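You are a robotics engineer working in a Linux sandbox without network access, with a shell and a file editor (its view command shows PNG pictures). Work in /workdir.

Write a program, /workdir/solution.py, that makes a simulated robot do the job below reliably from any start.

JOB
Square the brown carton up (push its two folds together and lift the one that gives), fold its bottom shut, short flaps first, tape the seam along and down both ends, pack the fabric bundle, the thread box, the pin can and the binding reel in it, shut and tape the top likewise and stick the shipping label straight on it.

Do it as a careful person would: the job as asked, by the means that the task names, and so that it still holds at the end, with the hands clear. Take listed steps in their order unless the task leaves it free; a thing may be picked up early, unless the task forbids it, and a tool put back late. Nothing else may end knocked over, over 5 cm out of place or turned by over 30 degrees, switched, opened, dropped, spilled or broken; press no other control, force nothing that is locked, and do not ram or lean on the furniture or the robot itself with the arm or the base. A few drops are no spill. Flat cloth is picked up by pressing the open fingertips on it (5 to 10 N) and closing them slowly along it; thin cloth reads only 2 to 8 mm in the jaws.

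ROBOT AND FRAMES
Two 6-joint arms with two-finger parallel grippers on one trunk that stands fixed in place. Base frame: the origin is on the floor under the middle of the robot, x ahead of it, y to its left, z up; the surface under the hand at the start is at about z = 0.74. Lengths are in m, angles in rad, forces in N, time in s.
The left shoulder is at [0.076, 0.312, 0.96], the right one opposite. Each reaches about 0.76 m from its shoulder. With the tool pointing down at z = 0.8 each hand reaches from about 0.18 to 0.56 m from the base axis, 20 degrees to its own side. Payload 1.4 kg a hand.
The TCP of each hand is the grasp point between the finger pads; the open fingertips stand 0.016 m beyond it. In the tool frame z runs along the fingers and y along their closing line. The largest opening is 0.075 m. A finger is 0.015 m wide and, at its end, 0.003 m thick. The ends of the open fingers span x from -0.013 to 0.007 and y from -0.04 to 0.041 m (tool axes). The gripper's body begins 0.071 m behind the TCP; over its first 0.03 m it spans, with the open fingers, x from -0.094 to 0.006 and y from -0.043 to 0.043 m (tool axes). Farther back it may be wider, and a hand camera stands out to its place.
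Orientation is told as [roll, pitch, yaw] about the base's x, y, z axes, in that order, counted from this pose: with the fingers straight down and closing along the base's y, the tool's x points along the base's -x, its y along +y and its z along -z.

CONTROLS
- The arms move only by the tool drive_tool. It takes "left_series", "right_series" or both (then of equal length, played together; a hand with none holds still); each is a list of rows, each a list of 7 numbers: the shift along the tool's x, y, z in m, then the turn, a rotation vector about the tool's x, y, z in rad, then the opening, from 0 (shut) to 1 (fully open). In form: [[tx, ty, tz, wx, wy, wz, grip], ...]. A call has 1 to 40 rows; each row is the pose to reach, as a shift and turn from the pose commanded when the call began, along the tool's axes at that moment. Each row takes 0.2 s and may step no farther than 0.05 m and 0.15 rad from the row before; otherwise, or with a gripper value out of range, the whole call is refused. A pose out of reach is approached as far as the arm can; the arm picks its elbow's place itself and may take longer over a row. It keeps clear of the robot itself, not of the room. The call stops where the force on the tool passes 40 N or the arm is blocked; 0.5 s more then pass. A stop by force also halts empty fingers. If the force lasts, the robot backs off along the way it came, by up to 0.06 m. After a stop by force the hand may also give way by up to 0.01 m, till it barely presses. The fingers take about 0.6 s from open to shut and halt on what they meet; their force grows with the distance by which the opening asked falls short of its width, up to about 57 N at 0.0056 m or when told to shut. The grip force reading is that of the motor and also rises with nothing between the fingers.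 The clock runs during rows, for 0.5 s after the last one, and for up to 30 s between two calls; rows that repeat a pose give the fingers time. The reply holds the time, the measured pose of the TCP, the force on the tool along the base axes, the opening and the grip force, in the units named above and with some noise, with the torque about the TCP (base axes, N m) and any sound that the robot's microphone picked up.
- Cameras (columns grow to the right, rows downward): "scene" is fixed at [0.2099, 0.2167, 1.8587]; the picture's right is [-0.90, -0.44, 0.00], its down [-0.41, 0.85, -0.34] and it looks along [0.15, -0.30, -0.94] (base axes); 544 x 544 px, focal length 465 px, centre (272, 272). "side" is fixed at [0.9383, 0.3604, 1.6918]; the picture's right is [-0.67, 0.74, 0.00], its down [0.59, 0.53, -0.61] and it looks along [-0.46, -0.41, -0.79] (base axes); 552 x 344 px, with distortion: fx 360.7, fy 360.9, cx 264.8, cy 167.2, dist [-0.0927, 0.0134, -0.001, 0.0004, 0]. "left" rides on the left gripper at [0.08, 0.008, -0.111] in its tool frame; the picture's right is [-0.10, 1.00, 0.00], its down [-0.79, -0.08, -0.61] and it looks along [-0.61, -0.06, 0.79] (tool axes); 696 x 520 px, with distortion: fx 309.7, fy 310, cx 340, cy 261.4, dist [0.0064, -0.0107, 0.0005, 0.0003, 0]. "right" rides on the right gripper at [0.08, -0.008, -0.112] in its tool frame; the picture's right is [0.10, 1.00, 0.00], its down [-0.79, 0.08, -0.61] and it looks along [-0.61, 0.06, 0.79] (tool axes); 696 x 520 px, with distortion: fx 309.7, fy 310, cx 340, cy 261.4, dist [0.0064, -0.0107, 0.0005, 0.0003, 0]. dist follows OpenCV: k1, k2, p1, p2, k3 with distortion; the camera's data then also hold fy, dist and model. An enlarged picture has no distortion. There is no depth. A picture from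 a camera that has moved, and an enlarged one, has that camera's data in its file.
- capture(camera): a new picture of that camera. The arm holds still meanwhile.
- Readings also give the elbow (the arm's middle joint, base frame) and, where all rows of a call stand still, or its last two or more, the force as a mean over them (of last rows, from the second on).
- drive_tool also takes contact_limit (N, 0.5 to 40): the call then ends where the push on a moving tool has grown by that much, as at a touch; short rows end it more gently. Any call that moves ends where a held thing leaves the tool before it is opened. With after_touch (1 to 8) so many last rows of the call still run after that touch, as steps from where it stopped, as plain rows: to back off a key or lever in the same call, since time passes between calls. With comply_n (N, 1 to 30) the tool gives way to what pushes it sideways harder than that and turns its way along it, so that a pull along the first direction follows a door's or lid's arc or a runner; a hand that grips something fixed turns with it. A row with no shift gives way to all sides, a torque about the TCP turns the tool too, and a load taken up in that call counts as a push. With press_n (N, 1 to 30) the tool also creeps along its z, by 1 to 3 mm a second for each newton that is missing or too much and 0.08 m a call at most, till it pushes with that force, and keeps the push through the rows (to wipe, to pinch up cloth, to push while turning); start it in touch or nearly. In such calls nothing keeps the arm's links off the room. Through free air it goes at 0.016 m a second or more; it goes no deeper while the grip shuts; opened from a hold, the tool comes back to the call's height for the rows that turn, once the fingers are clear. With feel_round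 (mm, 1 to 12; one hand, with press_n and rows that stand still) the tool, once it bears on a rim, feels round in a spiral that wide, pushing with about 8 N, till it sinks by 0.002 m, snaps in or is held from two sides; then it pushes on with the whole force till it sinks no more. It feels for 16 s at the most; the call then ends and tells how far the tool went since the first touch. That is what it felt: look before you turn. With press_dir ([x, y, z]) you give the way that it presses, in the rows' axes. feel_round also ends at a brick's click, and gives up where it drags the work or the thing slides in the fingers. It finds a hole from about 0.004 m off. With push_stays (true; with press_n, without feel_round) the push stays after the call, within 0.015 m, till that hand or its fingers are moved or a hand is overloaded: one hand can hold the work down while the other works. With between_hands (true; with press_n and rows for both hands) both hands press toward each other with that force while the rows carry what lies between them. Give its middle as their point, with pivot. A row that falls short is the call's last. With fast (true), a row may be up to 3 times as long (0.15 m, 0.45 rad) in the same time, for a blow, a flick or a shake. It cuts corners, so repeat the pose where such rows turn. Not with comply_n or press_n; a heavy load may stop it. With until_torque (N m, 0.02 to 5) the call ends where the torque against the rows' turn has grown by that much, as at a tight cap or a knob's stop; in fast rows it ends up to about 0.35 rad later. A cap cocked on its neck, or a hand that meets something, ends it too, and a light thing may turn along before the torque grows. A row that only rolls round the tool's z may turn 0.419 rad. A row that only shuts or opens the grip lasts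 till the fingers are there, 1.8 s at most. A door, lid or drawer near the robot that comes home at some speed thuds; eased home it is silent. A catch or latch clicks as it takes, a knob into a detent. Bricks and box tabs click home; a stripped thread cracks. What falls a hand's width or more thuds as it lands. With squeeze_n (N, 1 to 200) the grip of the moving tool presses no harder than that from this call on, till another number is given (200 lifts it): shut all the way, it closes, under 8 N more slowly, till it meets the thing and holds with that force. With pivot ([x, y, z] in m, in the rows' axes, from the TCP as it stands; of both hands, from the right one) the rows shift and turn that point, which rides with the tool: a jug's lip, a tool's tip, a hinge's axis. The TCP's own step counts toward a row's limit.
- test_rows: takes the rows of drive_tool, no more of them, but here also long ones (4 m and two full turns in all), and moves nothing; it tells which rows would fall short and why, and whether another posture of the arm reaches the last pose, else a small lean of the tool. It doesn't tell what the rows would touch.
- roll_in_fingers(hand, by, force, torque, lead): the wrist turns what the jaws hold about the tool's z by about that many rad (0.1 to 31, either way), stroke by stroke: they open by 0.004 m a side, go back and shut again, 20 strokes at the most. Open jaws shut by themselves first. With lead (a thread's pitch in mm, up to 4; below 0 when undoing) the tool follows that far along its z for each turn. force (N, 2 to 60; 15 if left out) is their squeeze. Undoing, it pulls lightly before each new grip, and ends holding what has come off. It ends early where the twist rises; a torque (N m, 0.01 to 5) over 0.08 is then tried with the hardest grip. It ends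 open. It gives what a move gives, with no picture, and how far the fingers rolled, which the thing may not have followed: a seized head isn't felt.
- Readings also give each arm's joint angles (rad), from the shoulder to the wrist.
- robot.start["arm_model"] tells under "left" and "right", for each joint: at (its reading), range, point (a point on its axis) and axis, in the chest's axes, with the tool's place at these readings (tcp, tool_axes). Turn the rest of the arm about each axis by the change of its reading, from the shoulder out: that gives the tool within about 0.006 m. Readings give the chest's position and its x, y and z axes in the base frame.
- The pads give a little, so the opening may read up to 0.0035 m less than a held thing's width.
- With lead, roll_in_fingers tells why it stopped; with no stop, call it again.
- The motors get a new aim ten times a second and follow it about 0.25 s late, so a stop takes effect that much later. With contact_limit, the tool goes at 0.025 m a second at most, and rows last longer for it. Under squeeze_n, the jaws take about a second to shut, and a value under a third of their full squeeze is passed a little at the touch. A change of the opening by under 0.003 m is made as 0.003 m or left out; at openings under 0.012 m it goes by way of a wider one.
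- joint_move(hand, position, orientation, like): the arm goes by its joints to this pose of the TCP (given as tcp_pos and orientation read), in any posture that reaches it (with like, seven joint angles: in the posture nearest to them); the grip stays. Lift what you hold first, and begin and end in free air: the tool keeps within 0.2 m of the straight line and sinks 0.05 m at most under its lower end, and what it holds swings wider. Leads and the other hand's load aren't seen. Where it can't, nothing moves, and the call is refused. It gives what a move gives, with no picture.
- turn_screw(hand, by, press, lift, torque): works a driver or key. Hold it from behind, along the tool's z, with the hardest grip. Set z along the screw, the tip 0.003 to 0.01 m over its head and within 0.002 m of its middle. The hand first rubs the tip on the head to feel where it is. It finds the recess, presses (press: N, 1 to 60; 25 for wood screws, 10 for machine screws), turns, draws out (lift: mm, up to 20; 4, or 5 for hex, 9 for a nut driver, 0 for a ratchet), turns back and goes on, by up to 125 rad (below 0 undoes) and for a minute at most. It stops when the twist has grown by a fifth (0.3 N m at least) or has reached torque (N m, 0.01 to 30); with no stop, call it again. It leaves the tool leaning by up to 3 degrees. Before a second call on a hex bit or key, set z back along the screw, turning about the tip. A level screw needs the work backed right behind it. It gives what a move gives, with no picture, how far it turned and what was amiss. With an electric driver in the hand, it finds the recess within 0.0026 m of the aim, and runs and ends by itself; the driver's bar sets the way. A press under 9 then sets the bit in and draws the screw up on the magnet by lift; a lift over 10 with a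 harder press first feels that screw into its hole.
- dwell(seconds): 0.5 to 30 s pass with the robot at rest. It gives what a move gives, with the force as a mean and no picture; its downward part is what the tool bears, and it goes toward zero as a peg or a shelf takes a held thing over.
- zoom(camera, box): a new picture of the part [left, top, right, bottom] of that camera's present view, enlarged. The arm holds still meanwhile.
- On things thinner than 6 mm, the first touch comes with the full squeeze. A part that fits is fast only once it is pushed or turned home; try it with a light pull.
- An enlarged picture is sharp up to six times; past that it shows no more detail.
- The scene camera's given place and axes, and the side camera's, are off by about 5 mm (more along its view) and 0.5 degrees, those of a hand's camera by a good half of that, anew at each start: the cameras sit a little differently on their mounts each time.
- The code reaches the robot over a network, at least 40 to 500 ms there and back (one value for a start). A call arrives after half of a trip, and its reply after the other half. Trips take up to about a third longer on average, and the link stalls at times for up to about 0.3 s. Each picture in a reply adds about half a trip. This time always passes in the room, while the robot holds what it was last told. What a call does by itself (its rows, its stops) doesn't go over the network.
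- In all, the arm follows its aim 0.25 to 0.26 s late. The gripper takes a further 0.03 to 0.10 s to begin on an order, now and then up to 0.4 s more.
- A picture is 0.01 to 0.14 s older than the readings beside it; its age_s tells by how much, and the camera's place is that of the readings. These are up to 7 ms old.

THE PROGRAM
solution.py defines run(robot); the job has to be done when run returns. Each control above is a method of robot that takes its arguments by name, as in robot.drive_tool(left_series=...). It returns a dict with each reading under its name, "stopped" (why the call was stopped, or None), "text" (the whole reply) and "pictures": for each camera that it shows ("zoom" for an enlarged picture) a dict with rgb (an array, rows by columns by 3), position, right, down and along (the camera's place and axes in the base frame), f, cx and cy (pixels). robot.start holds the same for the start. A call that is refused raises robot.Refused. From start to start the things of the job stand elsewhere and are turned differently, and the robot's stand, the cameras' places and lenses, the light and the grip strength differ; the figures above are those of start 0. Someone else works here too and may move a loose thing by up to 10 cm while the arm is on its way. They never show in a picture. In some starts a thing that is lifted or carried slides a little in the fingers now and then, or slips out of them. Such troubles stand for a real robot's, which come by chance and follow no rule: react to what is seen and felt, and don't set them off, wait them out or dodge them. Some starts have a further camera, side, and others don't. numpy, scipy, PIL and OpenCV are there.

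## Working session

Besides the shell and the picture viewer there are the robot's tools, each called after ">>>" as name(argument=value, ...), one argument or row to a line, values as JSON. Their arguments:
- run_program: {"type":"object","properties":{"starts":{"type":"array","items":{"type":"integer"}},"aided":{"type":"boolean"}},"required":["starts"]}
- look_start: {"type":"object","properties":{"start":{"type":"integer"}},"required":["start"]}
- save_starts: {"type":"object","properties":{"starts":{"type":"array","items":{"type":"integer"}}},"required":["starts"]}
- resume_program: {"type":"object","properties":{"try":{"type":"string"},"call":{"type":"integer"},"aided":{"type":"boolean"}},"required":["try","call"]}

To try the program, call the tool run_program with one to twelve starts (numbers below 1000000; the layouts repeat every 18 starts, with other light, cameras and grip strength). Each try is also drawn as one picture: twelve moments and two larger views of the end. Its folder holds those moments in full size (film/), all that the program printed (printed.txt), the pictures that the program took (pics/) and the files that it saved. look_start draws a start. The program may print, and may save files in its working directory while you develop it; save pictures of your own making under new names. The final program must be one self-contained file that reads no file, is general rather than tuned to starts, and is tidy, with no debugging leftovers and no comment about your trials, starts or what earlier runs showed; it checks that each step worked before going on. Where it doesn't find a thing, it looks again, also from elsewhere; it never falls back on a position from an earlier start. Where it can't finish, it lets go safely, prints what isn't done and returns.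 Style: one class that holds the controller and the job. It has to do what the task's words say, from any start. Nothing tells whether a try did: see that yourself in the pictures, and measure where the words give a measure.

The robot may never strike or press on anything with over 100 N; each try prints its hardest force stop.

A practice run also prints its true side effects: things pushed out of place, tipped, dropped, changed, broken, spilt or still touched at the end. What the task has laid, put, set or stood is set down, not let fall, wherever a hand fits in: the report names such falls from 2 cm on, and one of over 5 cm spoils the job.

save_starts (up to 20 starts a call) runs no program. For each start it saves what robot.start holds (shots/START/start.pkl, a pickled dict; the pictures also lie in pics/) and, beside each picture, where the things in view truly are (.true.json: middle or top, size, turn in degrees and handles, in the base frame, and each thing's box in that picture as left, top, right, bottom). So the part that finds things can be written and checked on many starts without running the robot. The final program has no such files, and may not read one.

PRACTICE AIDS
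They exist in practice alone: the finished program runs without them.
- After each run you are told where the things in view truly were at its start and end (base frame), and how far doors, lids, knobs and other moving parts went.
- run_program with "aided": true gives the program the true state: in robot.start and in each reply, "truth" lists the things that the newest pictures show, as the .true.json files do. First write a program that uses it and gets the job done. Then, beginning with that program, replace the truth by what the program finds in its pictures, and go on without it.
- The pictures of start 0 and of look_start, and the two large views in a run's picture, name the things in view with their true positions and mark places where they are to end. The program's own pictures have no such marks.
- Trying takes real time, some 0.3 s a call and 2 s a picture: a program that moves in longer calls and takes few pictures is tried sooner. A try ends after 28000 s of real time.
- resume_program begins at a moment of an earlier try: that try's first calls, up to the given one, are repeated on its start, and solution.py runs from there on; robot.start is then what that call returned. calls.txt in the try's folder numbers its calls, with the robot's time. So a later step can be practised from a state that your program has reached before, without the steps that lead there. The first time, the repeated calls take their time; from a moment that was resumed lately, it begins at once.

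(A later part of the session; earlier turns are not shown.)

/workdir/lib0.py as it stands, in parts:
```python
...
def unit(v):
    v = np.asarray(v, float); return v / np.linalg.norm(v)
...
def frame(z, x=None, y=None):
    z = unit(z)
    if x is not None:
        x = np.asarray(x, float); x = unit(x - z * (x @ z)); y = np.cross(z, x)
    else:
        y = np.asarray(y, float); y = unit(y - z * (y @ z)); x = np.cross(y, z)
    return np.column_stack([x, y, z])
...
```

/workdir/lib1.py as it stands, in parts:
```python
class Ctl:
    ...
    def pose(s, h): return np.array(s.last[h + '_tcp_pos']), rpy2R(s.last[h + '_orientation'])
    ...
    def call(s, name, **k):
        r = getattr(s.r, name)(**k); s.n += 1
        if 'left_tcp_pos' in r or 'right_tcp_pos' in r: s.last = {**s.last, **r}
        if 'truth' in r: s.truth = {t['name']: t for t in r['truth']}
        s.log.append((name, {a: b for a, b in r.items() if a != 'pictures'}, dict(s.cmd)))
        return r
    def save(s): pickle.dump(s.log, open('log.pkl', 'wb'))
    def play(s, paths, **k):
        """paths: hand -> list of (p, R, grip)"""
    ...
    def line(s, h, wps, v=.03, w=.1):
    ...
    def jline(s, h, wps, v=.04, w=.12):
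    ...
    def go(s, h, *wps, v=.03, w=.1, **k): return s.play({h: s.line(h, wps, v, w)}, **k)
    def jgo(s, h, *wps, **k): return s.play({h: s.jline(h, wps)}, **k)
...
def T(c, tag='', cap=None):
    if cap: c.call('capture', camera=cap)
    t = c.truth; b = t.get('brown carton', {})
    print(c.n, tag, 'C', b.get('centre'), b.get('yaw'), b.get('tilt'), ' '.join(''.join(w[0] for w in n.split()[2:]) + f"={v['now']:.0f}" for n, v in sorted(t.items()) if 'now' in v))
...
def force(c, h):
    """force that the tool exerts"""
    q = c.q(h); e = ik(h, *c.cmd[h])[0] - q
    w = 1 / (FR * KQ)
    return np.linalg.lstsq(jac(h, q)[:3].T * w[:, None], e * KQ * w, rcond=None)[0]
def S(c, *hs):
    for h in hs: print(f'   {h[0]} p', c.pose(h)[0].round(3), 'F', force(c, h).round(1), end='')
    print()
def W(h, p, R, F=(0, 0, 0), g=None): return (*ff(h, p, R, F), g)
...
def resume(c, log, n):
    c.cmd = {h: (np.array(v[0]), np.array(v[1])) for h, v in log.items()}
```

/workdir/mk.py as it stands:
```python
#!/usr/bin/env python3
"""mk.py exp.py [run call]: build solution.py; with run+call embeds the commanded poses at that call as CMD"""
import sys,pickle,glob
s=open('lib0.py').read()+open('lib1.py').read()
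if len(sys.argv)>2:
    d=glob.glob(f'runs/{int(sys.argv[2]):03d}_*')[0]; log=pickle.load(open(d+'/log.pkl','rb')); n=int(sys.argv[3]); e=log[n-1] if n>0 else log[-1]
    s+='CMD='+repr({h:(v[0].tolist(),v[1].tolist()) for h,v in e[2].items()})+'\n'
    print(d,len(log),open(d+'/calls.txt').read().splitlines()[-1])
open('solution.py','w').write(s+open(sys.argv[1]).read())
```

View /workdir/v/a.png

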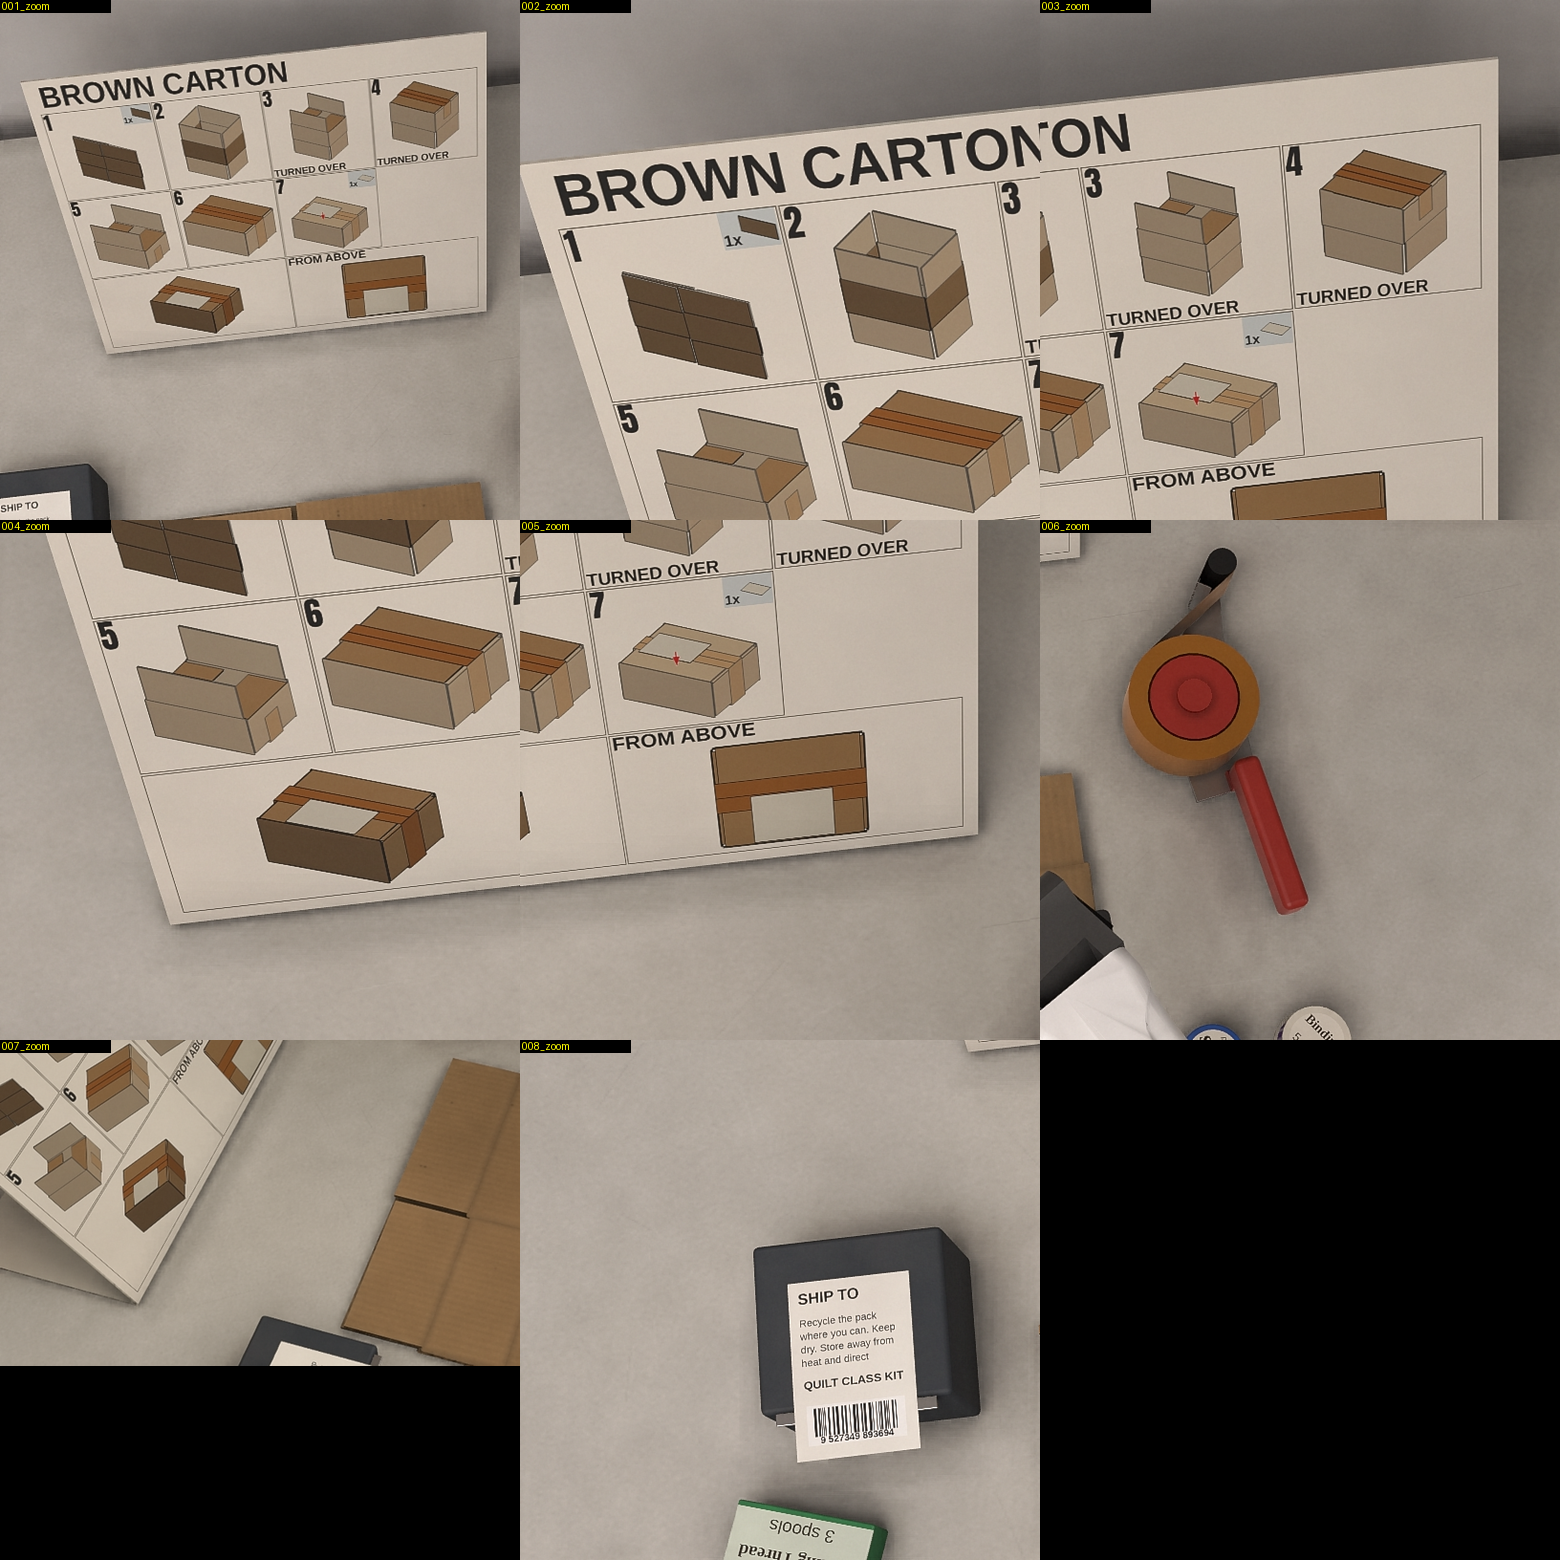

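View /workdir/v/b.png

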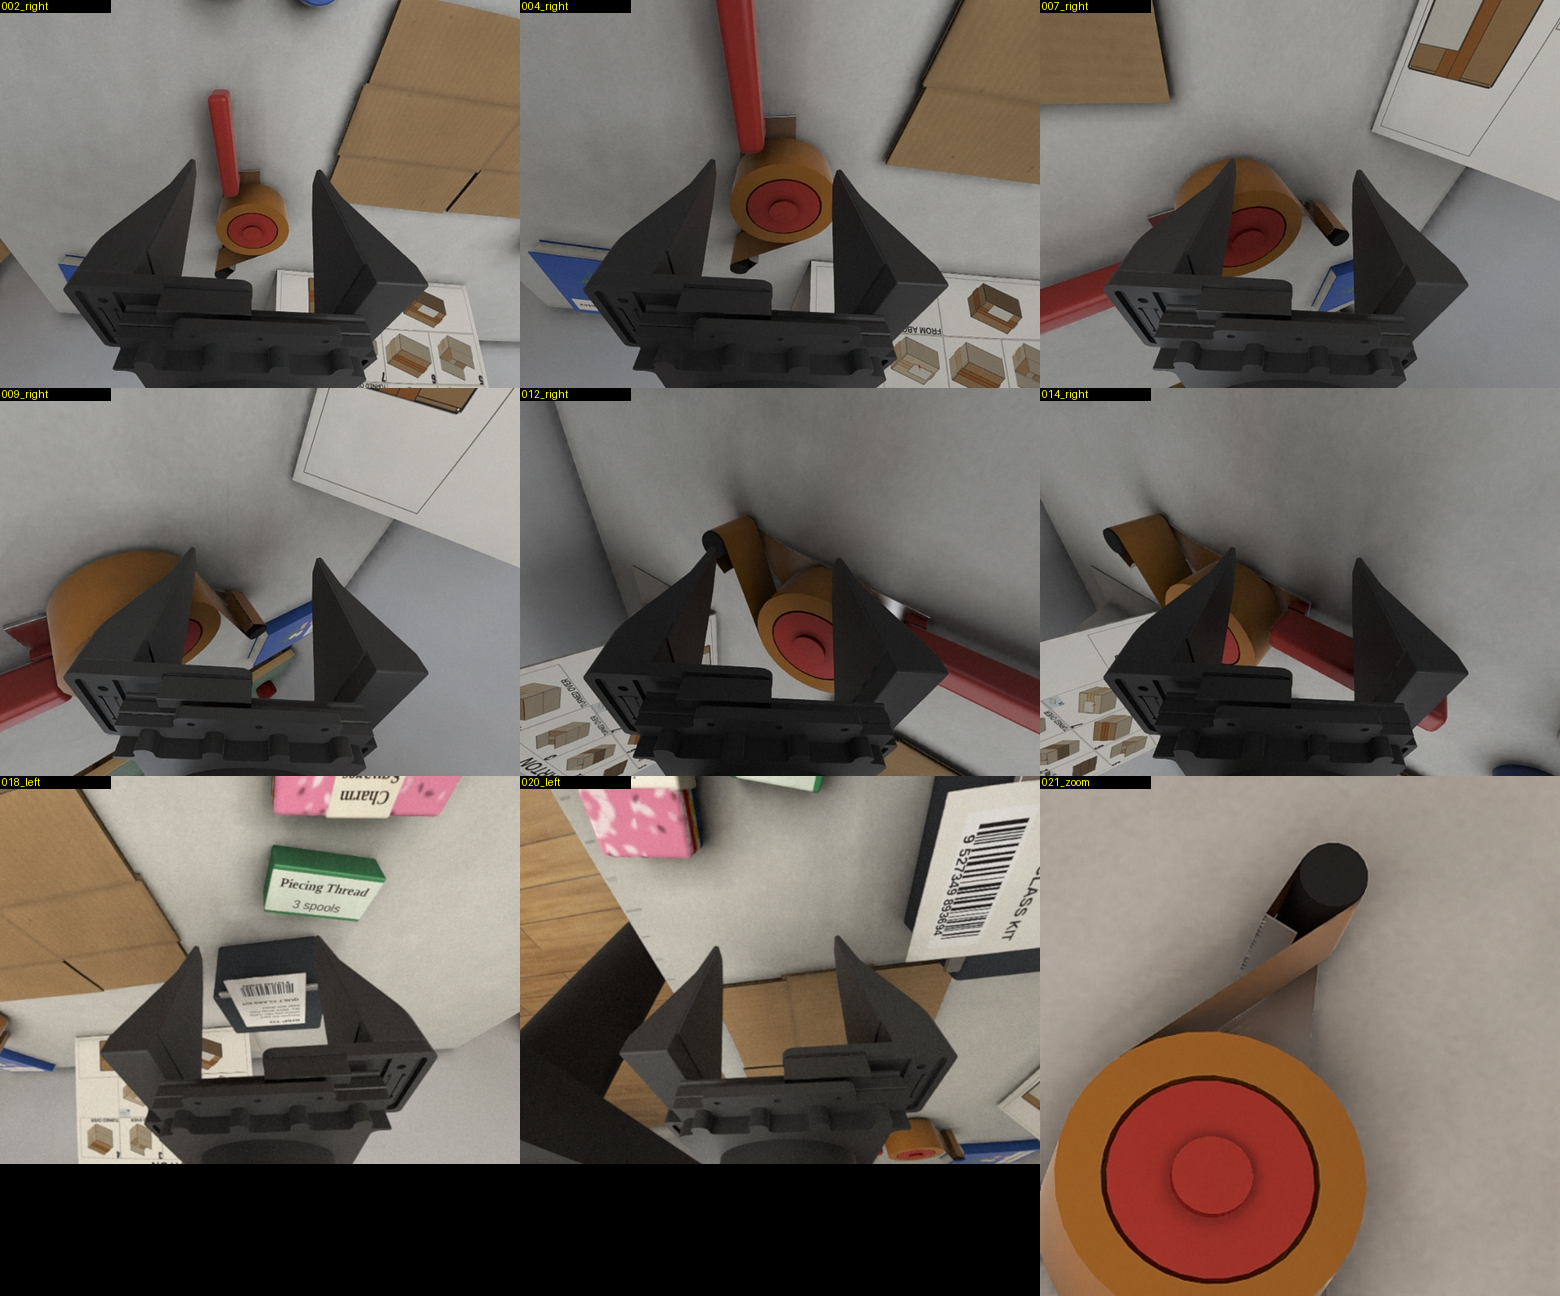

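```bash
cd /workdir && cat > e4.py <<'E'
def run(robot):
    c = Ctl(robot)
    RR = frame([0.1,0.0,-1], x=[-1,0,0]); RL = frame([0.1,-0.45,-1], x=[-1,0,0])
    x=.45
    c.play({'right': c.jline('right', [([x,-.197,.85], RR, 0.02), ([x,-.197,.775], RR, 0.02)]), 'left': c.jline('left', [([.40,.2,.9], RL, .02), ([.43,.2,.775], RL, .02)])})
    c.play({'right': c.line('right', [([x,-.197,.745],)],v=.01), 'left': c.line('left', [([x,.2,.742],)],v=.01)}); S(c,'left','right')
    zl=c.pose('left')[0][2]+.001; zr=c.pose('right')[0][2]; pr=c.pose('right')[0]
    def both(h,f):
        p=np.array([x,pr[1]+np.sqrt(.37**2-h*h),zl+h]); d=unit([0,pr[1]-p[1],-h])*f
        c.play({'left': c.line('left', [W('left',p,RL,d)],v=.008), 'right': c.line('right', [W('right',pr,RR,[0,-d[1],-8])],v=.008)})
        a=c.truth['brown carton left wall']['now']; print(f"f{f} h{h}: tilt {c.truth['brown carton']['tilt']} a {a}",end=' | ')
        return a
    for h,f in ((0,1),(0,8),(.03,10),(.06,15),(.09,20),(.12,20),(.15,20),(.18,20),(.18,24)):
        if both(h,f)>10: break
    T(c); S(c,'left','right')
    def arc(a,f,RR,RL):
        a=np.radians(a); p=np.array([x,pr[1]+.170+.203*np.cos(a),.75+.203*np.sin(a)]); d=unit([0,pr[1]-p[1],.75-p[2]])*f
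        c.play({'left': c.line('left', [W('left',p,RL,d)],v=.008,w=.06), 'right': c.line('right', [W('right',pr-[0,0,.004],RR,[0,-d[1],-8])],v=.008,w=.06)})
        F=force(c,'left'); a=np.radians(c.truth['brown carton left wall']['now'])
        T(c,'M=%.2f'%(-F[1]*.203*np.sin(a)+F[2]*.203*np.cos(a))); S(c,'left','right')
    RR2=frame([0.1,1.4,-1], x=[-1,0,0]); RL2=frame([0.2,-0.5,-1], x=[-1,0,0])
    arc(50,7,RR,RL); arc(55,7,RR2,RL)
    for a in (70,80,90,100): arc(a,7,RR2,RL2)
    T(c,'','side')
    c.go('left',(c.pose('left')[0]+[0,.05,-.01],),v=.008); T(c); S(c,'left','right')
    c.go('left',(c.pose('left')[0]+[0,.10,-.01],),v=.008); T(c,'','side'); S(c,'left','right')
    c.call('dwell',seconds=5); T(c)
    c.save()
E
python3 mk.py e4.py
```

```text
(no output)
```

>>> run_program(
  starts=[9],
  aided=true,
)

```text
start 9: the program ran to its end; ended at 43 s after 22 calls; force stops 0; side effects: none; picture: runs/016_start9/film.png
truly, at the start (base frame, m): brown carton middle [0.456, 0.074, 0.742], turned -90.0 degrees; fabric bundle middle [0.356, 0.354, 0.756], turned -99.0 degrees; brown carton inside top [0.418, 0.074, 0.821], turned -90.0 degrees; thread box middle [0.44, 0.332, 0.755], turned 73.0 degrees; pin can middle [0.331, -0.262, 0.753], turned -1.0 degrees; binding reel middle [0.333, -0.344, 0.757], turned -143.0 degrees; shipping label middle [0.543, 0.277, 0.815], turned -90.0 degrees; brown carton back bottom flap middle [0.374, -0.082, 0.751], turned to 0.0 degrees (shut 90.0, open 0.0); brown carton back wall middle [0.457, -0.082, 0.751], turned to 178.0 degrees (shut 90.0, open 0.0); brown carton front bottom flap middle [0.373, 0.074, 0.742], turned to 0.0 degrees (shut 90.0, open 0.0); brown carton left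 bottom flap middle [0.376, 0.097, 0.748], turned to 0.0 degrees (shut 90.0, open 0.0); brown carton back top flap middle [0.541, -0.081, 0.751], turned to 0.0 degrees (shut 90.0, open 0.0); brown carton left wall middle [0.456, 0.098, 0.748], turned to 2.0 degrees (shut 90.0, open 0.0); brown carton front top flap middle [0.539, 0.075, 0.742], turned to 0.0 degrees (shut 90.0, open 0.0); brown carton left top flap middle [0.535, 0.098, 0.748], turned to 0.0 degrees (shut 90.0, open 0.0); red tape gun middle [0.588, -0.299, 0.769], turned 10.0 degrees
truly, at the end (base frame, m): brown carton middle [0.454, 0.117, 0.742], turned -89.0 degrees; fabric bundle middle [0.356, 0.354, 0.756], turned -99.0 degrees; brown carton inside top [0.416, 0.116, 0.822], turned -89.0 degrees; thread box middle [0.44, 0.332, 0.755], turned 73.0 degrees; pin can middle [0.331, -0.262, 0.753], turned -1.0 degrees; binding reel middle [0.333, -0.344, 0.757], turned -143.0 degrees; shipping label middle [0.543, 0.277, 0.815], turned -89.0 degrees; brown carton right wall middle [0.457, -0.063, 0.744], turned to 2.0 degrees (shut 90.0, open 0.0); brown carton right bottom flap middle [0.378, -0.064, 0.744], turned to -0.0 degrees (shut 90.0, open 0.0); brown carton back wall middle [0.457, -0.039, 0.751], turned to 178.0 degrees (shut 90.0, open 0.0); brown carton right top flap middle [0.537, -0.061, 0.744], turned to -0.0 degrees (shut 90.0, open 0.0); brown carton back bottom flap middle [0.373, -0.041, 0.751], turned to 0.0 degrees (shut 90.0, open 0.0); brown carton back top flap middle [0.54, -0.037, 0.751], turned to 0.0 degrees (shut 90.0, open 0.0); brown carton left wall middle [0.453, 0.14, 0.748], turned to 2.0 degrees (shut 90.0, open 0.0); brown carton left bottom flap middle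 [0.374, 0.139, 0.748], turned to 0.0 degrees (shut 90.0, open 0.0); brown carton front bottom flap middle [0.37, 0.115, 0.742], turned to 0.0 degrees (shut 90.0, open 0.0)
truly, parts that move: brown carton back bottom flap turns from 90 (shut) to 0 (open) degrees: 0 at the start, 0 to 0 on the way, 0 at the end; brown carton back wall turns from 90 (shut) to 0 (open) degrees: 178 at the start, 178 to 178 on the way, 178 at the end; brown carton front bottom flap turns from 90 (shut) to 0 (open) degrees: 0 at the start, 0 to 0 on the way, 0 at the end; brown carton left bottom flap turns from 90 (shut) to 0 (open) degrees: 0 at the start, 0 to 0 on the way, 0 at the end; brown carton back top flap turns from 90 (shut) to 0 (open) degrees: 0 at the start, 0 to 0 on the way, 0 at the end; brown carton left wall turns from 90 (shut) to 0 (open) degrees: 2 at the start, 2 to 2 on the way, 2 at the end; brown carton front top flap turns from 90 (shut) to 0 (open) degrees: 0 at the start, 0 to 0 on the way, -0 at the end; brown carton left top flap turns from 90 (shut) to 0 (open) degrees: 0 at the start, 0 to 0.4 on the way, 0.4 at the end
   l p [0.435 0.195 0.774] F [ 4.1 -1.9 -7. ]   r p [ 0.453 -0.193  0.756] F [ 0.3 -0.2 -4.7]
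f1 h0: tilt 0 a 2.0 | f8 h0: tilt 0 a 2.0 | f10 h0.03: tilt 0 a 2.0 | f15 h0.06: tilt 0 a 2.0 | f20 h0.09: tilt 0 a 2.0 | f20 h0.12: tilt 0 a 2.0 | f20 h0.15: tilt 0 a 2.0 | f20 h0.18: tilt 0 a 2.0 | f24 h0.18: tilt 0 a 2.0 | 11  C [0.454, 0.117, 0.742] -89.0 0 bbf=0 btf=0 bw=178 fbf=0 ftf=-0 lbf=0 ltf=0 lw=2
   l p [0.433 0.059 0.946] F [-0.2 -0.6  0.4]   r p [ 0.452 -0.139  0.758] F [ 0.1 11.2 -2.7]
12 M=0.01 C [0.454, 0.117, 0.742] -89.0 0 bbf=0 btf=0 bw=178 fbf=0 ftf=-0 lbf=0 ltf=0 lw=2
   l p [0.444 0.083 0.906] F [0.4 0.1 0.1]   r p [ 0.454 -0.147  0.757] F [ 0.8 -1.9 -7.2]
13 M=-0.43 C [0.454, 0.117, 0.742] -89.0 0 bbf=0 btf=0 bw=178 fbf=0 ftf=-0 lbf=0 ltf=0 lw=2
   l p [0.445 0.074 0.913] F [-0.4 -0.7 -2.2]   r p [ 0.451 -0.17   0.754] F [-2.3 -4.5 -3.7]
14 M=-0.20 C [0.454, 0.117, 0.742] -89.0 0 bbf=0 btf=0 bw=178 fbf=0 ftf=-0 lbf=0 ltf=0 lw=2
   l p [0.441 0.032 0.923] F [ 0.3 -0.6 -1. ]   r p [ 0.451 -0.171  0.754] F [-1.8 -4.3 -4.2]
15 M=-0.32 C [0.454, 0.117, 0.742] -89.0 0 bbf=0 btf=0 bw=178 fbf=0 ftf=-0 lbf=0 ltf=0 lw=2
   l p [ 0.442 -0.002  0.939] F [-0.2 -0.4 -1.6]   r p [ 0.452 -0.171  0.754] F [-1.5 -4.6 -4.3]
16 M=-0.44 C [0.454, 0.117, 0.742] -89.0 0 bbf=0 btf=0 bw=178 fbf=0 ftf=-0 lbf=0 ltf=0 lw=2
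   l p [ 0.442 -0.032  0.939] F [-0.2 -0.8 -2.2]   r p [ 0.452 -0.172  0.754] F [-1.4 -5.1 -4.3]
17 M=-0.28 C [0.454, 0.117, 0.742] -89.0 0 bbf=0 btf=0 bw=178 fbf=0 ftf=-0 lbf=0 ltf=0 lw=2
   l p [ 0.441 -0.064  0.931] F [-0.2 -0.4 -1.4]   r p [ 0.451 -0.172  0.754] F [-1.3 -5.2 -4.6]
18  C [0.454, 0.117, 0.742] -89.0 0 bbf=0 btf=0 bw=178 fbf=0 ftf=-0 lbf=0 ltf=0 lw=2
19  C [0.454, 0.117, 0.742] -89.0 0 bbf=0 btf=0 bw=178 fbf=0 ftf=-0 lbf=0 ltf=0 lw=2
   l p [ 0.44  -0.016  0.914] F [0.2 0.8 2.6]   r p [ 0.451 -0.172  0.754] F [-1.3 -5.2 -4.6]
21  C [0.454, 0.117, 0.742] -89.0 0 bbf=0 btf=0 bw=178 fbf=0 ftf=-0 lbf=0 ltf=0 lw=2
   l p [0.439 0.084 0.9  ] F [0.3 0.4 2.1]   r p [ 0.451 -0.172  0.754] F [-1.3 -5.2 -4.6]
22  C [0.454, 0.117, 0.742] -89.0 0 bbf=0 btf=0 bw=178 fbf=0 ftf=-0 lbf=0 ltf=0 lw=2
```

```bash
cd /workdir && cat > e4.py <<'E'
def run(robot):
    c = Ctl(robot); resume(c,CMD,0); c.grip={'left':.5,'right':.02}; c.call('capture',camera='scene')
    x=.45; pr=np.array([.454,-.194,.756])
    def arc(a,f,RR,RL):
        a=np.radians(a); p=np.array([x,pr[1]+.166+.203*np.cos(a),.75+.203*np.sin(a)]); d=unit([0,pr[1]-p[1],.75-p[2]])*f
        c.play({'left': c.line('left', [W('left',p,RL,d,.02)],v=.008,w=.06), 'right': c.line('right', [W('right',pr-[0,0,.004],RR,[0,-d[1],-8])],v=.008,w=.06)})
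        F=force(c,'left'); a=np.radians(c.truth['brown carton left wall']['now'])
        T(c,'M=%.2f'%(-F[1]*.203*np.sin(a)+F[2]*.203*np.cos(a))); S(c,'left','right')
    RR2=frame([0.1,1.5,-1], x=[-1,0,0]); RL2=frame([0.2,-0.5,-1], x=[-1,-.3,0])
    for a in (62,70,80,90,100): arc(a,7,RR2,RL2)
    T(c,'','side')
    c.go('left',(c.pose('left')[0]+[0,.05,-.01],),v=.008); T(c); S(c,'left','right')
    c.go('left',(c.pose('left')[0]+[0,.10,-.01],),v=.008); T(c,'','side'); S(c,'left','right')
    c.call('dwell',seconds=5); T(c)
    c.save()
E
python3 mk.py e4.py 15 9
```

```text
runs/015_start9 14 14 24.2 s capture
```

>>> resume_program(
  try="015_start9",
  call=9,
  aided=true,
)

```text
start 9: the program ran to its end; ended at 42 s after 11 calls; force stops 0; side effects: wr carton is still touched; wr carton right is still touched; picture: runs/017_start9/film.png
truly, at the start (base frame, m): brown carton middle [0.456, 0.074, 0.742], turned -90.0 degrees; fabric bundle middle [0.356, 0.354, 0.756], turned -99.0 degrees; brown carton inside top [0.418, 0.074, 0.821], turned -90.0 degrees; thread box middle [0.44, 0.332, 0.755], turned 73.0 degrees; pin can middle [0.331, -0.262, 0.753], turned -1.0 degrees; binding reel middle [0.333, -0.344, 0.757], turned -143.0 degrees; shipping label middle [0.543, 0.277, 0.815], turned -90.0 degrees; brown carton back bottom flap middle [0.374, -0.082, 0.751], turned to 0.0 degrees (shut 90.0, open 0.0); brown carton back wall middle [0.457, -0.082, 0.751], turned to 178.0 degrees (shut 90.0, open 0.0); brown carton front bottom flap middle [0.373, 0.074, 0.742], turned to 0.0 degrees (shut 90.0, open 0.0); brown carton left bottom flap middle [0.376, 0.097, 0.748], turned to 0.0 degrees (shut 90.0, open 0.0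); brown carton back top flap middle [0.541, -0.081, 0.751], turned to 0.0 degrees (shut 90.0, open 0.0); brown carton left wall middle [0.456, 0.098, 0.748], turned to 2.0 degrees (shut 90.0, open 0.0); brown carton front top flap middle [0.539, 0.075, 0.742], turned to 0.0 degrees (shut 90.0, open 0.0); brown carton left top flap middle [0.535, 0.098, 0.748], turned to 0.0 degrees (shut 90.0, open 0.0); red tape gun middle [0.588, -0.299, 0.769], turned 10.0 degrees
truly, at the end (base frame, m): brown carton middle [0.449, 0.011, 0.831], turned -88.0 degrees; fabric bundle middle [0.356, 0.354, 0.756], turned -99.0 degrees; thread box middle [0.44, 0.332, 0.755], turned 73.0 degrees; pin can middle [0.331, -0.262, 0.753], turned -1.0 degrees; binding reel middle [0.333, -0.344, 0.757], turned -143.0 degrees; shipping label middle [0.543, 0.277, 0.815], turned -90.0 degrees; brown carton left wall middle [0.451, -0.018, 0.926], turned to 63.7 degrees (shut 90.0, open 0.0); brown carton right wall middle [0.455, -0.119, 0.746], turned to 63.7 degrees (shut 90.0, open 0.0); brown carton back wall middle [0.456, -0.148, 0.842], turned to 116.3 degrees (shut 90.0, open 0.0); brown carton right bottom flap middle [0.375, -0.122, 0.747], turned to 1.3 degrees (shut 90.0, open 0.0); brown carton left top flap middle [0.53, -0.015, 0.926], turned to -0.0 degrees (shut 90.0, open 0.0); brown carton left bottom flap middle [0.371, -0.022, 0.926], turned to -0.0 degrees (shut 90.0, open 0.0); brown carton right top flap middle [0.534, -0.115, 0.746], turned to 0.0 degrees (shut 90.0, open 0.0); brown carton back bottom flap middle [0.373, -0.151, 0.842], turned to -0.0 degrees (shut 90.0, open 0.0); brown carton front top flap middle [0.533, 0.014, 0.831], turned to 0.0 degrees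 (shut 90.0, open 0.0); brown carton front bottom flap middle [0.366, 0.008, 0.831], turned to 0.0 degrees (shut 90.0, open 0.0)
truly, parts that move: brown carton back bottom flap turns from 90 (shut) to 0 (open) degrees: 0 at the start, 0 to 0 on the way, -0 at the end; brown carton back wall turns from 90 (shut) to 0 (open) degrees: 178 at the start, 73.5 to 178 on the way, 116.3 at the end; brown carton front bottom flap turns from 90 (shut) to 0 (open) degrees: 0 at the start, 0 to 0 on the way, 0 at the end; brown carton left bottom flap turns from 90 (shut) to 0 (open) degrees: 0 at the start, 0 to 0 on the way, -0 at the end; brown carton back top flap turns from 90 (shut) to 0 (open) degrees: 0 at the start, 0 to 0 on the way, -0 at the end; brown carton left wall turns from 90 (shut) to 0 (open) degrees: 2 at the start, 2 to 106.5 on the way, 63.7 at the end; brown carton front top flap turns from 90 (shut) to 0 (open) degrees: 0 at the start, 0 to 0.1 on the way, 0 at the end; brown carton left top flap turns from 90 (shut) to 0 (open) degrees: 0 at the start, 0 to 0 on the way, -0 at the end
2 M=0.38 C [0.455, 0.008, 0.833] -85.0 61 bbf=-0 btf=-0 bw=116 ftf=0 lbf=-0 ltf=-0 lw=64 rbf=3 rtf=-0
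   l p [0.457 0.061 0.935] F [-1.4 -4.1 -4.3]   r p [ 0.452 -0.208  0.754] F [ 2.5 11.1 -9.1]
3 M=0.33 C [0.453, -0.007, 0.841] -80.0 70 bbf=-0 btf=-0 bw=106 ftf=0 lbf=-0 ltf=-0 lw=74 rbf=4 rtf=-0
   l p [0.454 0.032 0.949] F [-1.  -3.3 -5.4]   r p [ 0.452 -0.208  0.754] F [ 2.6 11.1 -9.5]
4 M=0.33 C [0.453, -0.025, 0.846] -67.0 81 bbf=-0 btf=-0 bw=96 ftf=0 lbf=-0 ltf=-0 lw=84 rbf=4 rtf=-0
   l p [ 0.453 -0.005  0.959] F [-0.9 -2.2 -5.6]   r p [ 0.452 -0.208  0.754] F [ 2.5 10.6 -9.6]
5 M=0.32 C [0.451, -0.045, 0.846] 58.0 93 bbf=-0 btf=-0 bw=84 ftf=0 lbf=-0 ltf=-0 lw=96 rbf=2 rtf=-0
   l p [ 0.452 -0.042  0.961] F [-0.9 -1.1 -5.1]   r p [ 0.452 -0.208  0.754] F [  2.7  10.5 -10. ]
6 M=0.47 C [0.452, -0.063, 0.844] 83.0 103 bbf=-0 btf=-0 bw=74 ftf=0 lbf=-0 ltf=-0 lw=106 rbf=2 rtf=-0
   l p [ 0.452 -0.078  0.956] F [-0.6 -0.7 -5.9]   r p [ 0.452 -0.208  0.754] F [  2.5  10.  -10.1]
7  C [0.452, -0.063, 0.844] 83.0 103 bbf=-0 btf=-0 bw=74 ftf=0 lbf=-0 ltf=-0 lw=106 rbf=2 rtf=-0
8  C [0.453, -0.04, 0.846] 175.0 90 bbf=-0 bw=87 fbf=0 ftf=0 lbf=-0 ltf=-0 lw=93 rbf=1 rtf=-0
   l p [ 0.452 -0.031  0.939] F [-0.2  1.2  1.6]   r p [ 0.452 -0.208  0.754] F [  2.5  10.  -10.2]
10  C [0.449, 0.011, 0.831] -88.0 60 bbf=-0 bw=116 fbf=0 ftf=0 lbf=-0 ltf=-0 lw=64 rbf=1 rtf=0
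   l p [0.45  0.069 0.923] F [0.1 1.  3.2]   r p [ 0.452 -0.208  0.754] F [  2.5  10.  -10.2]
11  C [0.449, 0.011, 0.831] -88.0 60 bbf=-0 bw=116 fbf=0 ftf=0 lbf=-0 ltf=-0 lw=64 rbf=1 rtf=0
```

```bash
cd /workdir
cat > e4.py <<'E'
def run(robot):
    c = Ctl(robot); resume(c,CMD,0); c.grip={'left':.02,'right':.02}; c.call('capture',camera='scene')
    x=.45; pr=np.array([.454,-.194,.756]); RL2=frame([0.2,-0.5,-1], x=[-1,-.3,0])
    c.go('right',(c.pose('right')[0]+[0,0,.002],),v=.002);c.go('right',(pr+[0,-.05,.02],),(pr+[-.05,-.14,.12],),v=.02); T(c); S(c,'left')
    def arc(a,RL):
        a=np.radians(a); p=np.array([x,pr[1]+.156+.212*np.cos(a),.75+.212*np.sin(a)]); d=unit([0,pr[1]+.09-p[1],.75-p[2]])*7
        c.play({'left': c.line('left', [W('left',p,RL,d,.02)],v=.008,w=.06)})
        F=force(c,'left'); a=np.radians(c.truth['brown carton left wall']['now'])
        T(c,'M=%.2f'%(-F[1]*.203*np.sin(a)+F[2]*.203*np.cos(a))); S(c,'left')
    for a in (108,116,122,126): arc(a,RL2)
    T(c,'','side')
    for a in (110,100,90): arc(a,RL2)
    c.go('left',(c.pose('left')[0]+[0,.01,.03],),v=.008); T(c,'','side')
    c.call('dwell',seconds=10); T(c)
    c.save()
E
python3 mk.py e4.py 17 7; cat runs/017_start9/calls.txt | tr '\n' ';'
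```

```text
runs/017_start9 11 20 42.2 s dwell
1 4.2 s drive_tool;2 5.7 s drive_tool;3 7.1 s drive_tool;4 8.8 s drive_tool;5 10.2 s drive_tool;6 12.1 s drive_tool;7 13.7 s drive_tool;8 16.2 s drive_tool;9 19.2 s drive_tool;10 19.4 s capture;11 24.6 s drive_tool;12 26.0 s drive_tool;13 27.5 s drive_tool;14 29.4 s drive_tool;15 31.1 s drive_tool;16 31.2 s capture;17 33.2 s drive_tool;18 36.4 s drive_tool;19 36.5 s capture;20 42.2 s dwell;
```

>>> resume_program(
  try="017_start9",
  call=16,
  aided=true,
)

```text
start 9: the program ran to its end; ended at 61 s after 14 calls; force stops 0; side effects: none; picture: runs/018_start9/film.png
truly, at the start (base frame, m): brown carton middle [0.456, 0.074, 0.742], turned -90.0 degrees; fabric bundle middle [0.356, 0.354, 0.756], turned -99.0 degrees; brown carton inside top [0.418, 0.074, 0.821], turned -90.0 degrees; thread box middle [0.44, 0.332, 0.755], turned 73.0 degrees; pin can middle [0.331, -0.262, 0.753], turned -1.0 degrees; binding reel middle [0.333, -0.344, 0.757], turned -143.0 degrees; shipping label middle [0.543, 0.277, 0.815], turned -90.0 degrees; brown carton back bottom flap middle [0.374, -0.082, 0.751], turned to 0.0 degrees (shut 90.0, open 0.0); brown carton back wall middle [0.457, -0.082, 0.751], turned to 178.0 degrees (shut 90.0, open 0.0); brown carton front bottom flap middle [0.373, 0.074, 0.742], turned to 0.0 degrees (shut 90.0, open 0.0); brown carton left bottom flap middle [0.376, 0.097, 0.748], turned to 0.0 degrees (shut 90.0, open 0.0); brown carton back top flap middle [0.541, -0.081, 0.751], turned to 0.0 degrees (shut 90.0, open 0.0); brown carton left wall middle [0.456, 0.098, 0.748], turned to 2.0 degrees (shut 90.0, open 0.0); brown carton front top flap middle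 [0.539, 0.075, 0.742], turned to 0.0 degrees (shut 90.0, open 0.0); brown carton left top flap middle [0.535, 0.098, 0.748], turned to 0.0 degrees (shut 90.0, open 0.0); red tape gun middle [0.588, -0.299, 0.769], turned 10.0 degrees
truly, at the end (base frame, m): brown carton middle [0.444, -0.049, 0.811], turned -92.0 degrees; fabric bundle middle [0.356, 0.354, 0.756], turned -99.0 degrees; brown carton inside top [0.405, -0.102, 0.87], turned -92.0 degrees; thread box middle [0.44, 0.332, 0.755], turned 73.0 degrees; pin can middle [0.308, -0.303, 0.753], turned -1.0 degrees; binding reel middle [0.335, -0.349, 0.757], turned -139.0 degrees; shipping label middle [0.543, 0.277, 0.815], turned -90.0 degrees; brown carton left wall middle [0.444, -0.053, 0.883], turned to 42.7 degrees (shut 90.0, open 0.0); brown carton left bottom flap middle [0.364, -0.051, 0.883], turned to 0.0 degrees (shut 90.0, open 0.0); brown carton left top flap middle [0.523, -0.056, 0.883], turned to -0.0 degrees (shut 90.0, open 0.0); brown carton back wall middle [0.439, -0.207, 0.814], turned to 137.3 degrees (shut 90.0, open 0.0); brown carton back bottom flap middle [0.356, -0.205, 0.814], turned to 0.1 degrees (shut 90.0, open 0.0); brown carton front bottom flap middle [0.361, -0.046, 0.811], turned to 0.0 degrees (shut 90.0, open 0.0); brown carton front top flap middle [0.527, -0.051, 0.811], turned to 0.1 degrees (shut 90.0, open 0.0); brown carton back top flap middle [0.523, -0.209, 0.814], turned to 0.1 degrees (shut 90.0, open 0.0); brown carton right wall middle [0.44, -0.203, 0.742], turned to 42.7 degrees (shut 90.0, open 0.0)
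truly, parts that move: brown carton back bottom flap turns from 90 (shut) to 0 (open) degrees: 0 at the start, 0 to 0.1 on the way, 0.1 at the end; brown carton back wall turns from 90 (shut) to 0 (open) degrees: 178 at the start, 73.5 to 178 on the way, 137.3 at the end; brown carton front bottom flap turns from 90 (shut) to 0 (open) degrees: 0 at the start, 0 to 0 on the way, 0 at the end; brown carton left bottom flap turns from 90 (shut) to 0 (open) degrees: 0 at the start, 0 to 0 on the way, 0 at the end; brown carton back top flap turns from 90 (shut) to 0 (open) degrees: 0 at the start, -0.1 to 0.1 on the way, 0.1 at the end; brown carton left wall turns from 90 (shut) to 0 (open) degrees: 2 at the start, 2 to 106.5 on the way, 42.7 at the end; brown carton front top flap turns from 90 (shut) to 0 (open) degrees: 0 at the start, 0 to 0.1 on the way, 0.1 at the end; brown carton left top flap turns from 90 (shut) to 0 (open) degrees: 0 at the start, 0 to 0 on the way, -0 at the end
3  C [0.445, -0.071, 0.845] 96.0 94 bbf=-0 btf=-0 bw=86 fbf=0 ftf=0 lbf=0 ltf=-0 lw=94 rbf=1
   l p [ 0.446 -0.07   0.939] F [-0.4 -0.7 -2.2]
4 M=0.15 C [0.448, -0.093, 0.845] -91.0 87 bbf=0 btf=0 bw=93 fbf=0 ftf=0 lbf=0 ltf=-0 lw=87 rbf=1
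   l p [ 0.442 -0.084  0.917] F [-0.2 -0.8 -2.2]
   WARN ff left [0.7075 1.1826 0.2402 1.2737 1.3488 1.0599] [0.7027 1.231  0.2682 1.3419 1.4046 1.0419]
5 M=-0.03 C [0.448, -0.114, 0.845] -93.0 87 bbf=0 btf=0 bw=93 fbf=0 ftf=0 lbf=0 ltf=-0 lw=87 rbf=1
   l p [ 0.445 -0.106  0.903] F [-1.1  0.  -2.5]
   WARN ff left [0.7347 1.211  0.2402 1.24   1.3606 1.085 ] [0.7263 1.2592 0.2689 1.3201 1.4213 1.0645]
6 M=-0.17 C [0.445, -0.12, 0.845] -92.0 90 bbf=0 btf=0 bw=90 fbf=0 ftf=0 lbf=0 ltf=-0 lw=90 rbf=1
   l p [ 0.438 -0.115  0.88 ] F [-1.7  0.8 -2. ]
   WARN ff left [0.7512 1.2312 0.2402 1.2167 1.3678 1.1002] [0.7404 1.2791 0.2692 1.3044 1.4314 1.078 ]
7 M=-0.01 C [0.443, -0.123, 0.845] 88.0 91 bbf=0 btf=0 bw=89 fbf=0 ftf=0 lbf=0 ltf=-0 lw=91 rbf=1
   l p [ 0.436 -0.119  0.879] F [-1.6  0.1 -2.4]
8  C [0.443, -0.123, 0.845] 88.0 91 bbf=0 btf=0 bw=89 fbf=0 ftf=0 lbf=0 ltf=-0 lw=91 rbf=1
9 M=-0.04 C [0.443, -0.11, 0.846] -92.0 83 bbf=0 btf=0 bw=98 fbf=0 ftf=0 lbf=0 ltf=-0 lw=82 rbf=1 rtf=1
   l p [ 0.44  -0.092  0.899] F [0.1 0.6 3.1]
10 M=0.08 C [0.443, -0.094, 0.841] -92.0 74 bbf=0 btf=0 bw=106 fbf=0 ftf=0 lbf=0 ltf=-0 lw=74 rbf=1 rtf=1
   l p [ 0.439 -0.063  0.915] F [0.4 0.3 2.4]
11 M=0.07 C [0.443, -0.08, 0.835] -92.0 66 bbf=0 btf=0 bw=114 fbf=0 ftf=0 lbf=0 ltf=-0 lw=66 rbf=1 rtf=1
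   l p [ 0.439 -0.033  0.925] F [-0.1  0.8  2.5]
13  C [0.443, -0.074, 0.832] -92.0 61 bbf=0 btf=0 bw=119 fbf=0 ftf=0 lbf=0 ltf=-0 lw=61 rbf=1 rtf=1
14  C [0.444, -0.049, 0.811] -92.0 43 bbf=0 btf=0 bw=137 fbf=0 ftf=0 lbf=0 ltf=-0 lw=43 rbf=1 rtf=1
```

```bash
cd /workdir && cat >> lib1.py <<'E'
def A(c, *names): return ' '.join(f"{n}={c.truth['brown carton ' + FULL[n]]['now']:.1f}" for n in names)
FULL = {a[0] + b[0] + 'f': f'{a} {b} flap' for a in ('left', 'right', 'front', 'back') for b in ('top', 'bottom')}
FULL.update({a[0] + 'w': a + ' wall' for a in ('left', 'right', 'back')})
def P(c, n): return np.array(c.truth['brown carton ' + FULL[n]]['centre'])
E
cat > e4.py <<'E'
def run(robot):
    c = Ctl(robot); resume(c,CMD,0); c.grip={'left':.02,'right':.02}; c.call('capture',camera='scene')
    RL=frame([1,-.6,-1.1],x=[-1,0,0])
    c.jgo('left',([.33,.15,.92],RL),([.30,-.06,.80],RL)); 
    c.go('left',([.36,-.10,.775],),v=.02); c.go('left',W('left',[.36,-.10,.752],RL,[0,0,-10]),v=.01); S(c,'left')
    c.go('right',(c.pose('right')[0]+[0,0,.002],),v=.002);c.go('right',([.45,-.26,.78],),([.45,-.30,.9],),v=.02); T(c)
    for i in range(3): c.call('dwell',seconds=4); print(A(c,'lw'),end=' ')
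    RR=frame([.25,.1,-1],x=[-1,0,0])
    hy=P(c,'rw')[1]+.078; a0=np.radians(c.truth['brown carton left wall']['now'])
    def pt(a,r=.195,o=.008): return np.array([.455,hy+r*np.cos(a)+o*np.sin(a),.745+r*np.sin(a)-o*np.cos(a)])
    p=pt(a0,.205)+[0,.02,-.01]
    c.jgo('right',([.45,-.25,1.0],RR),([.45,-.05,.99],RR),(p+[0,0,.05],RR)); c.go('right',(p,)); T(c)
    def arc(a1,dw):
        a=c.truth['brown carton left wall']['now']
        c.go('right',*[(pt(np.radians(b),.205 if b<95 else .195,.006),) for b in np.linspace(a,a1,8)],v=.012)
        F=force(c,'right'); a=np.radians(c.truth['brown carton left wall']['now'])
        print(f"\nto {a1}: {A(c,'lw')} M={(-F[1]*.2*np.sin(a)+F[2]*.2*np.cos(a)):.2f} F={F.round(1)}",end=' ')
        if dw: c.call('dwell',seconds=dw); print(A(c,'lw'),end=' ')
    for a in (90,110,125,140): arc(a,0)
    T(c,'','side')
    for a in (120,100,80,60): arc(a,2)
    for i in range(3): c.call('dwell',seconds=4); print(A(c,'lw'),end=' ')
    T(c)
    c.save()
E
python3 mk.py e4.py 17 10
```

```text
runs/017_start9 11 20 42.2 s dwell
```

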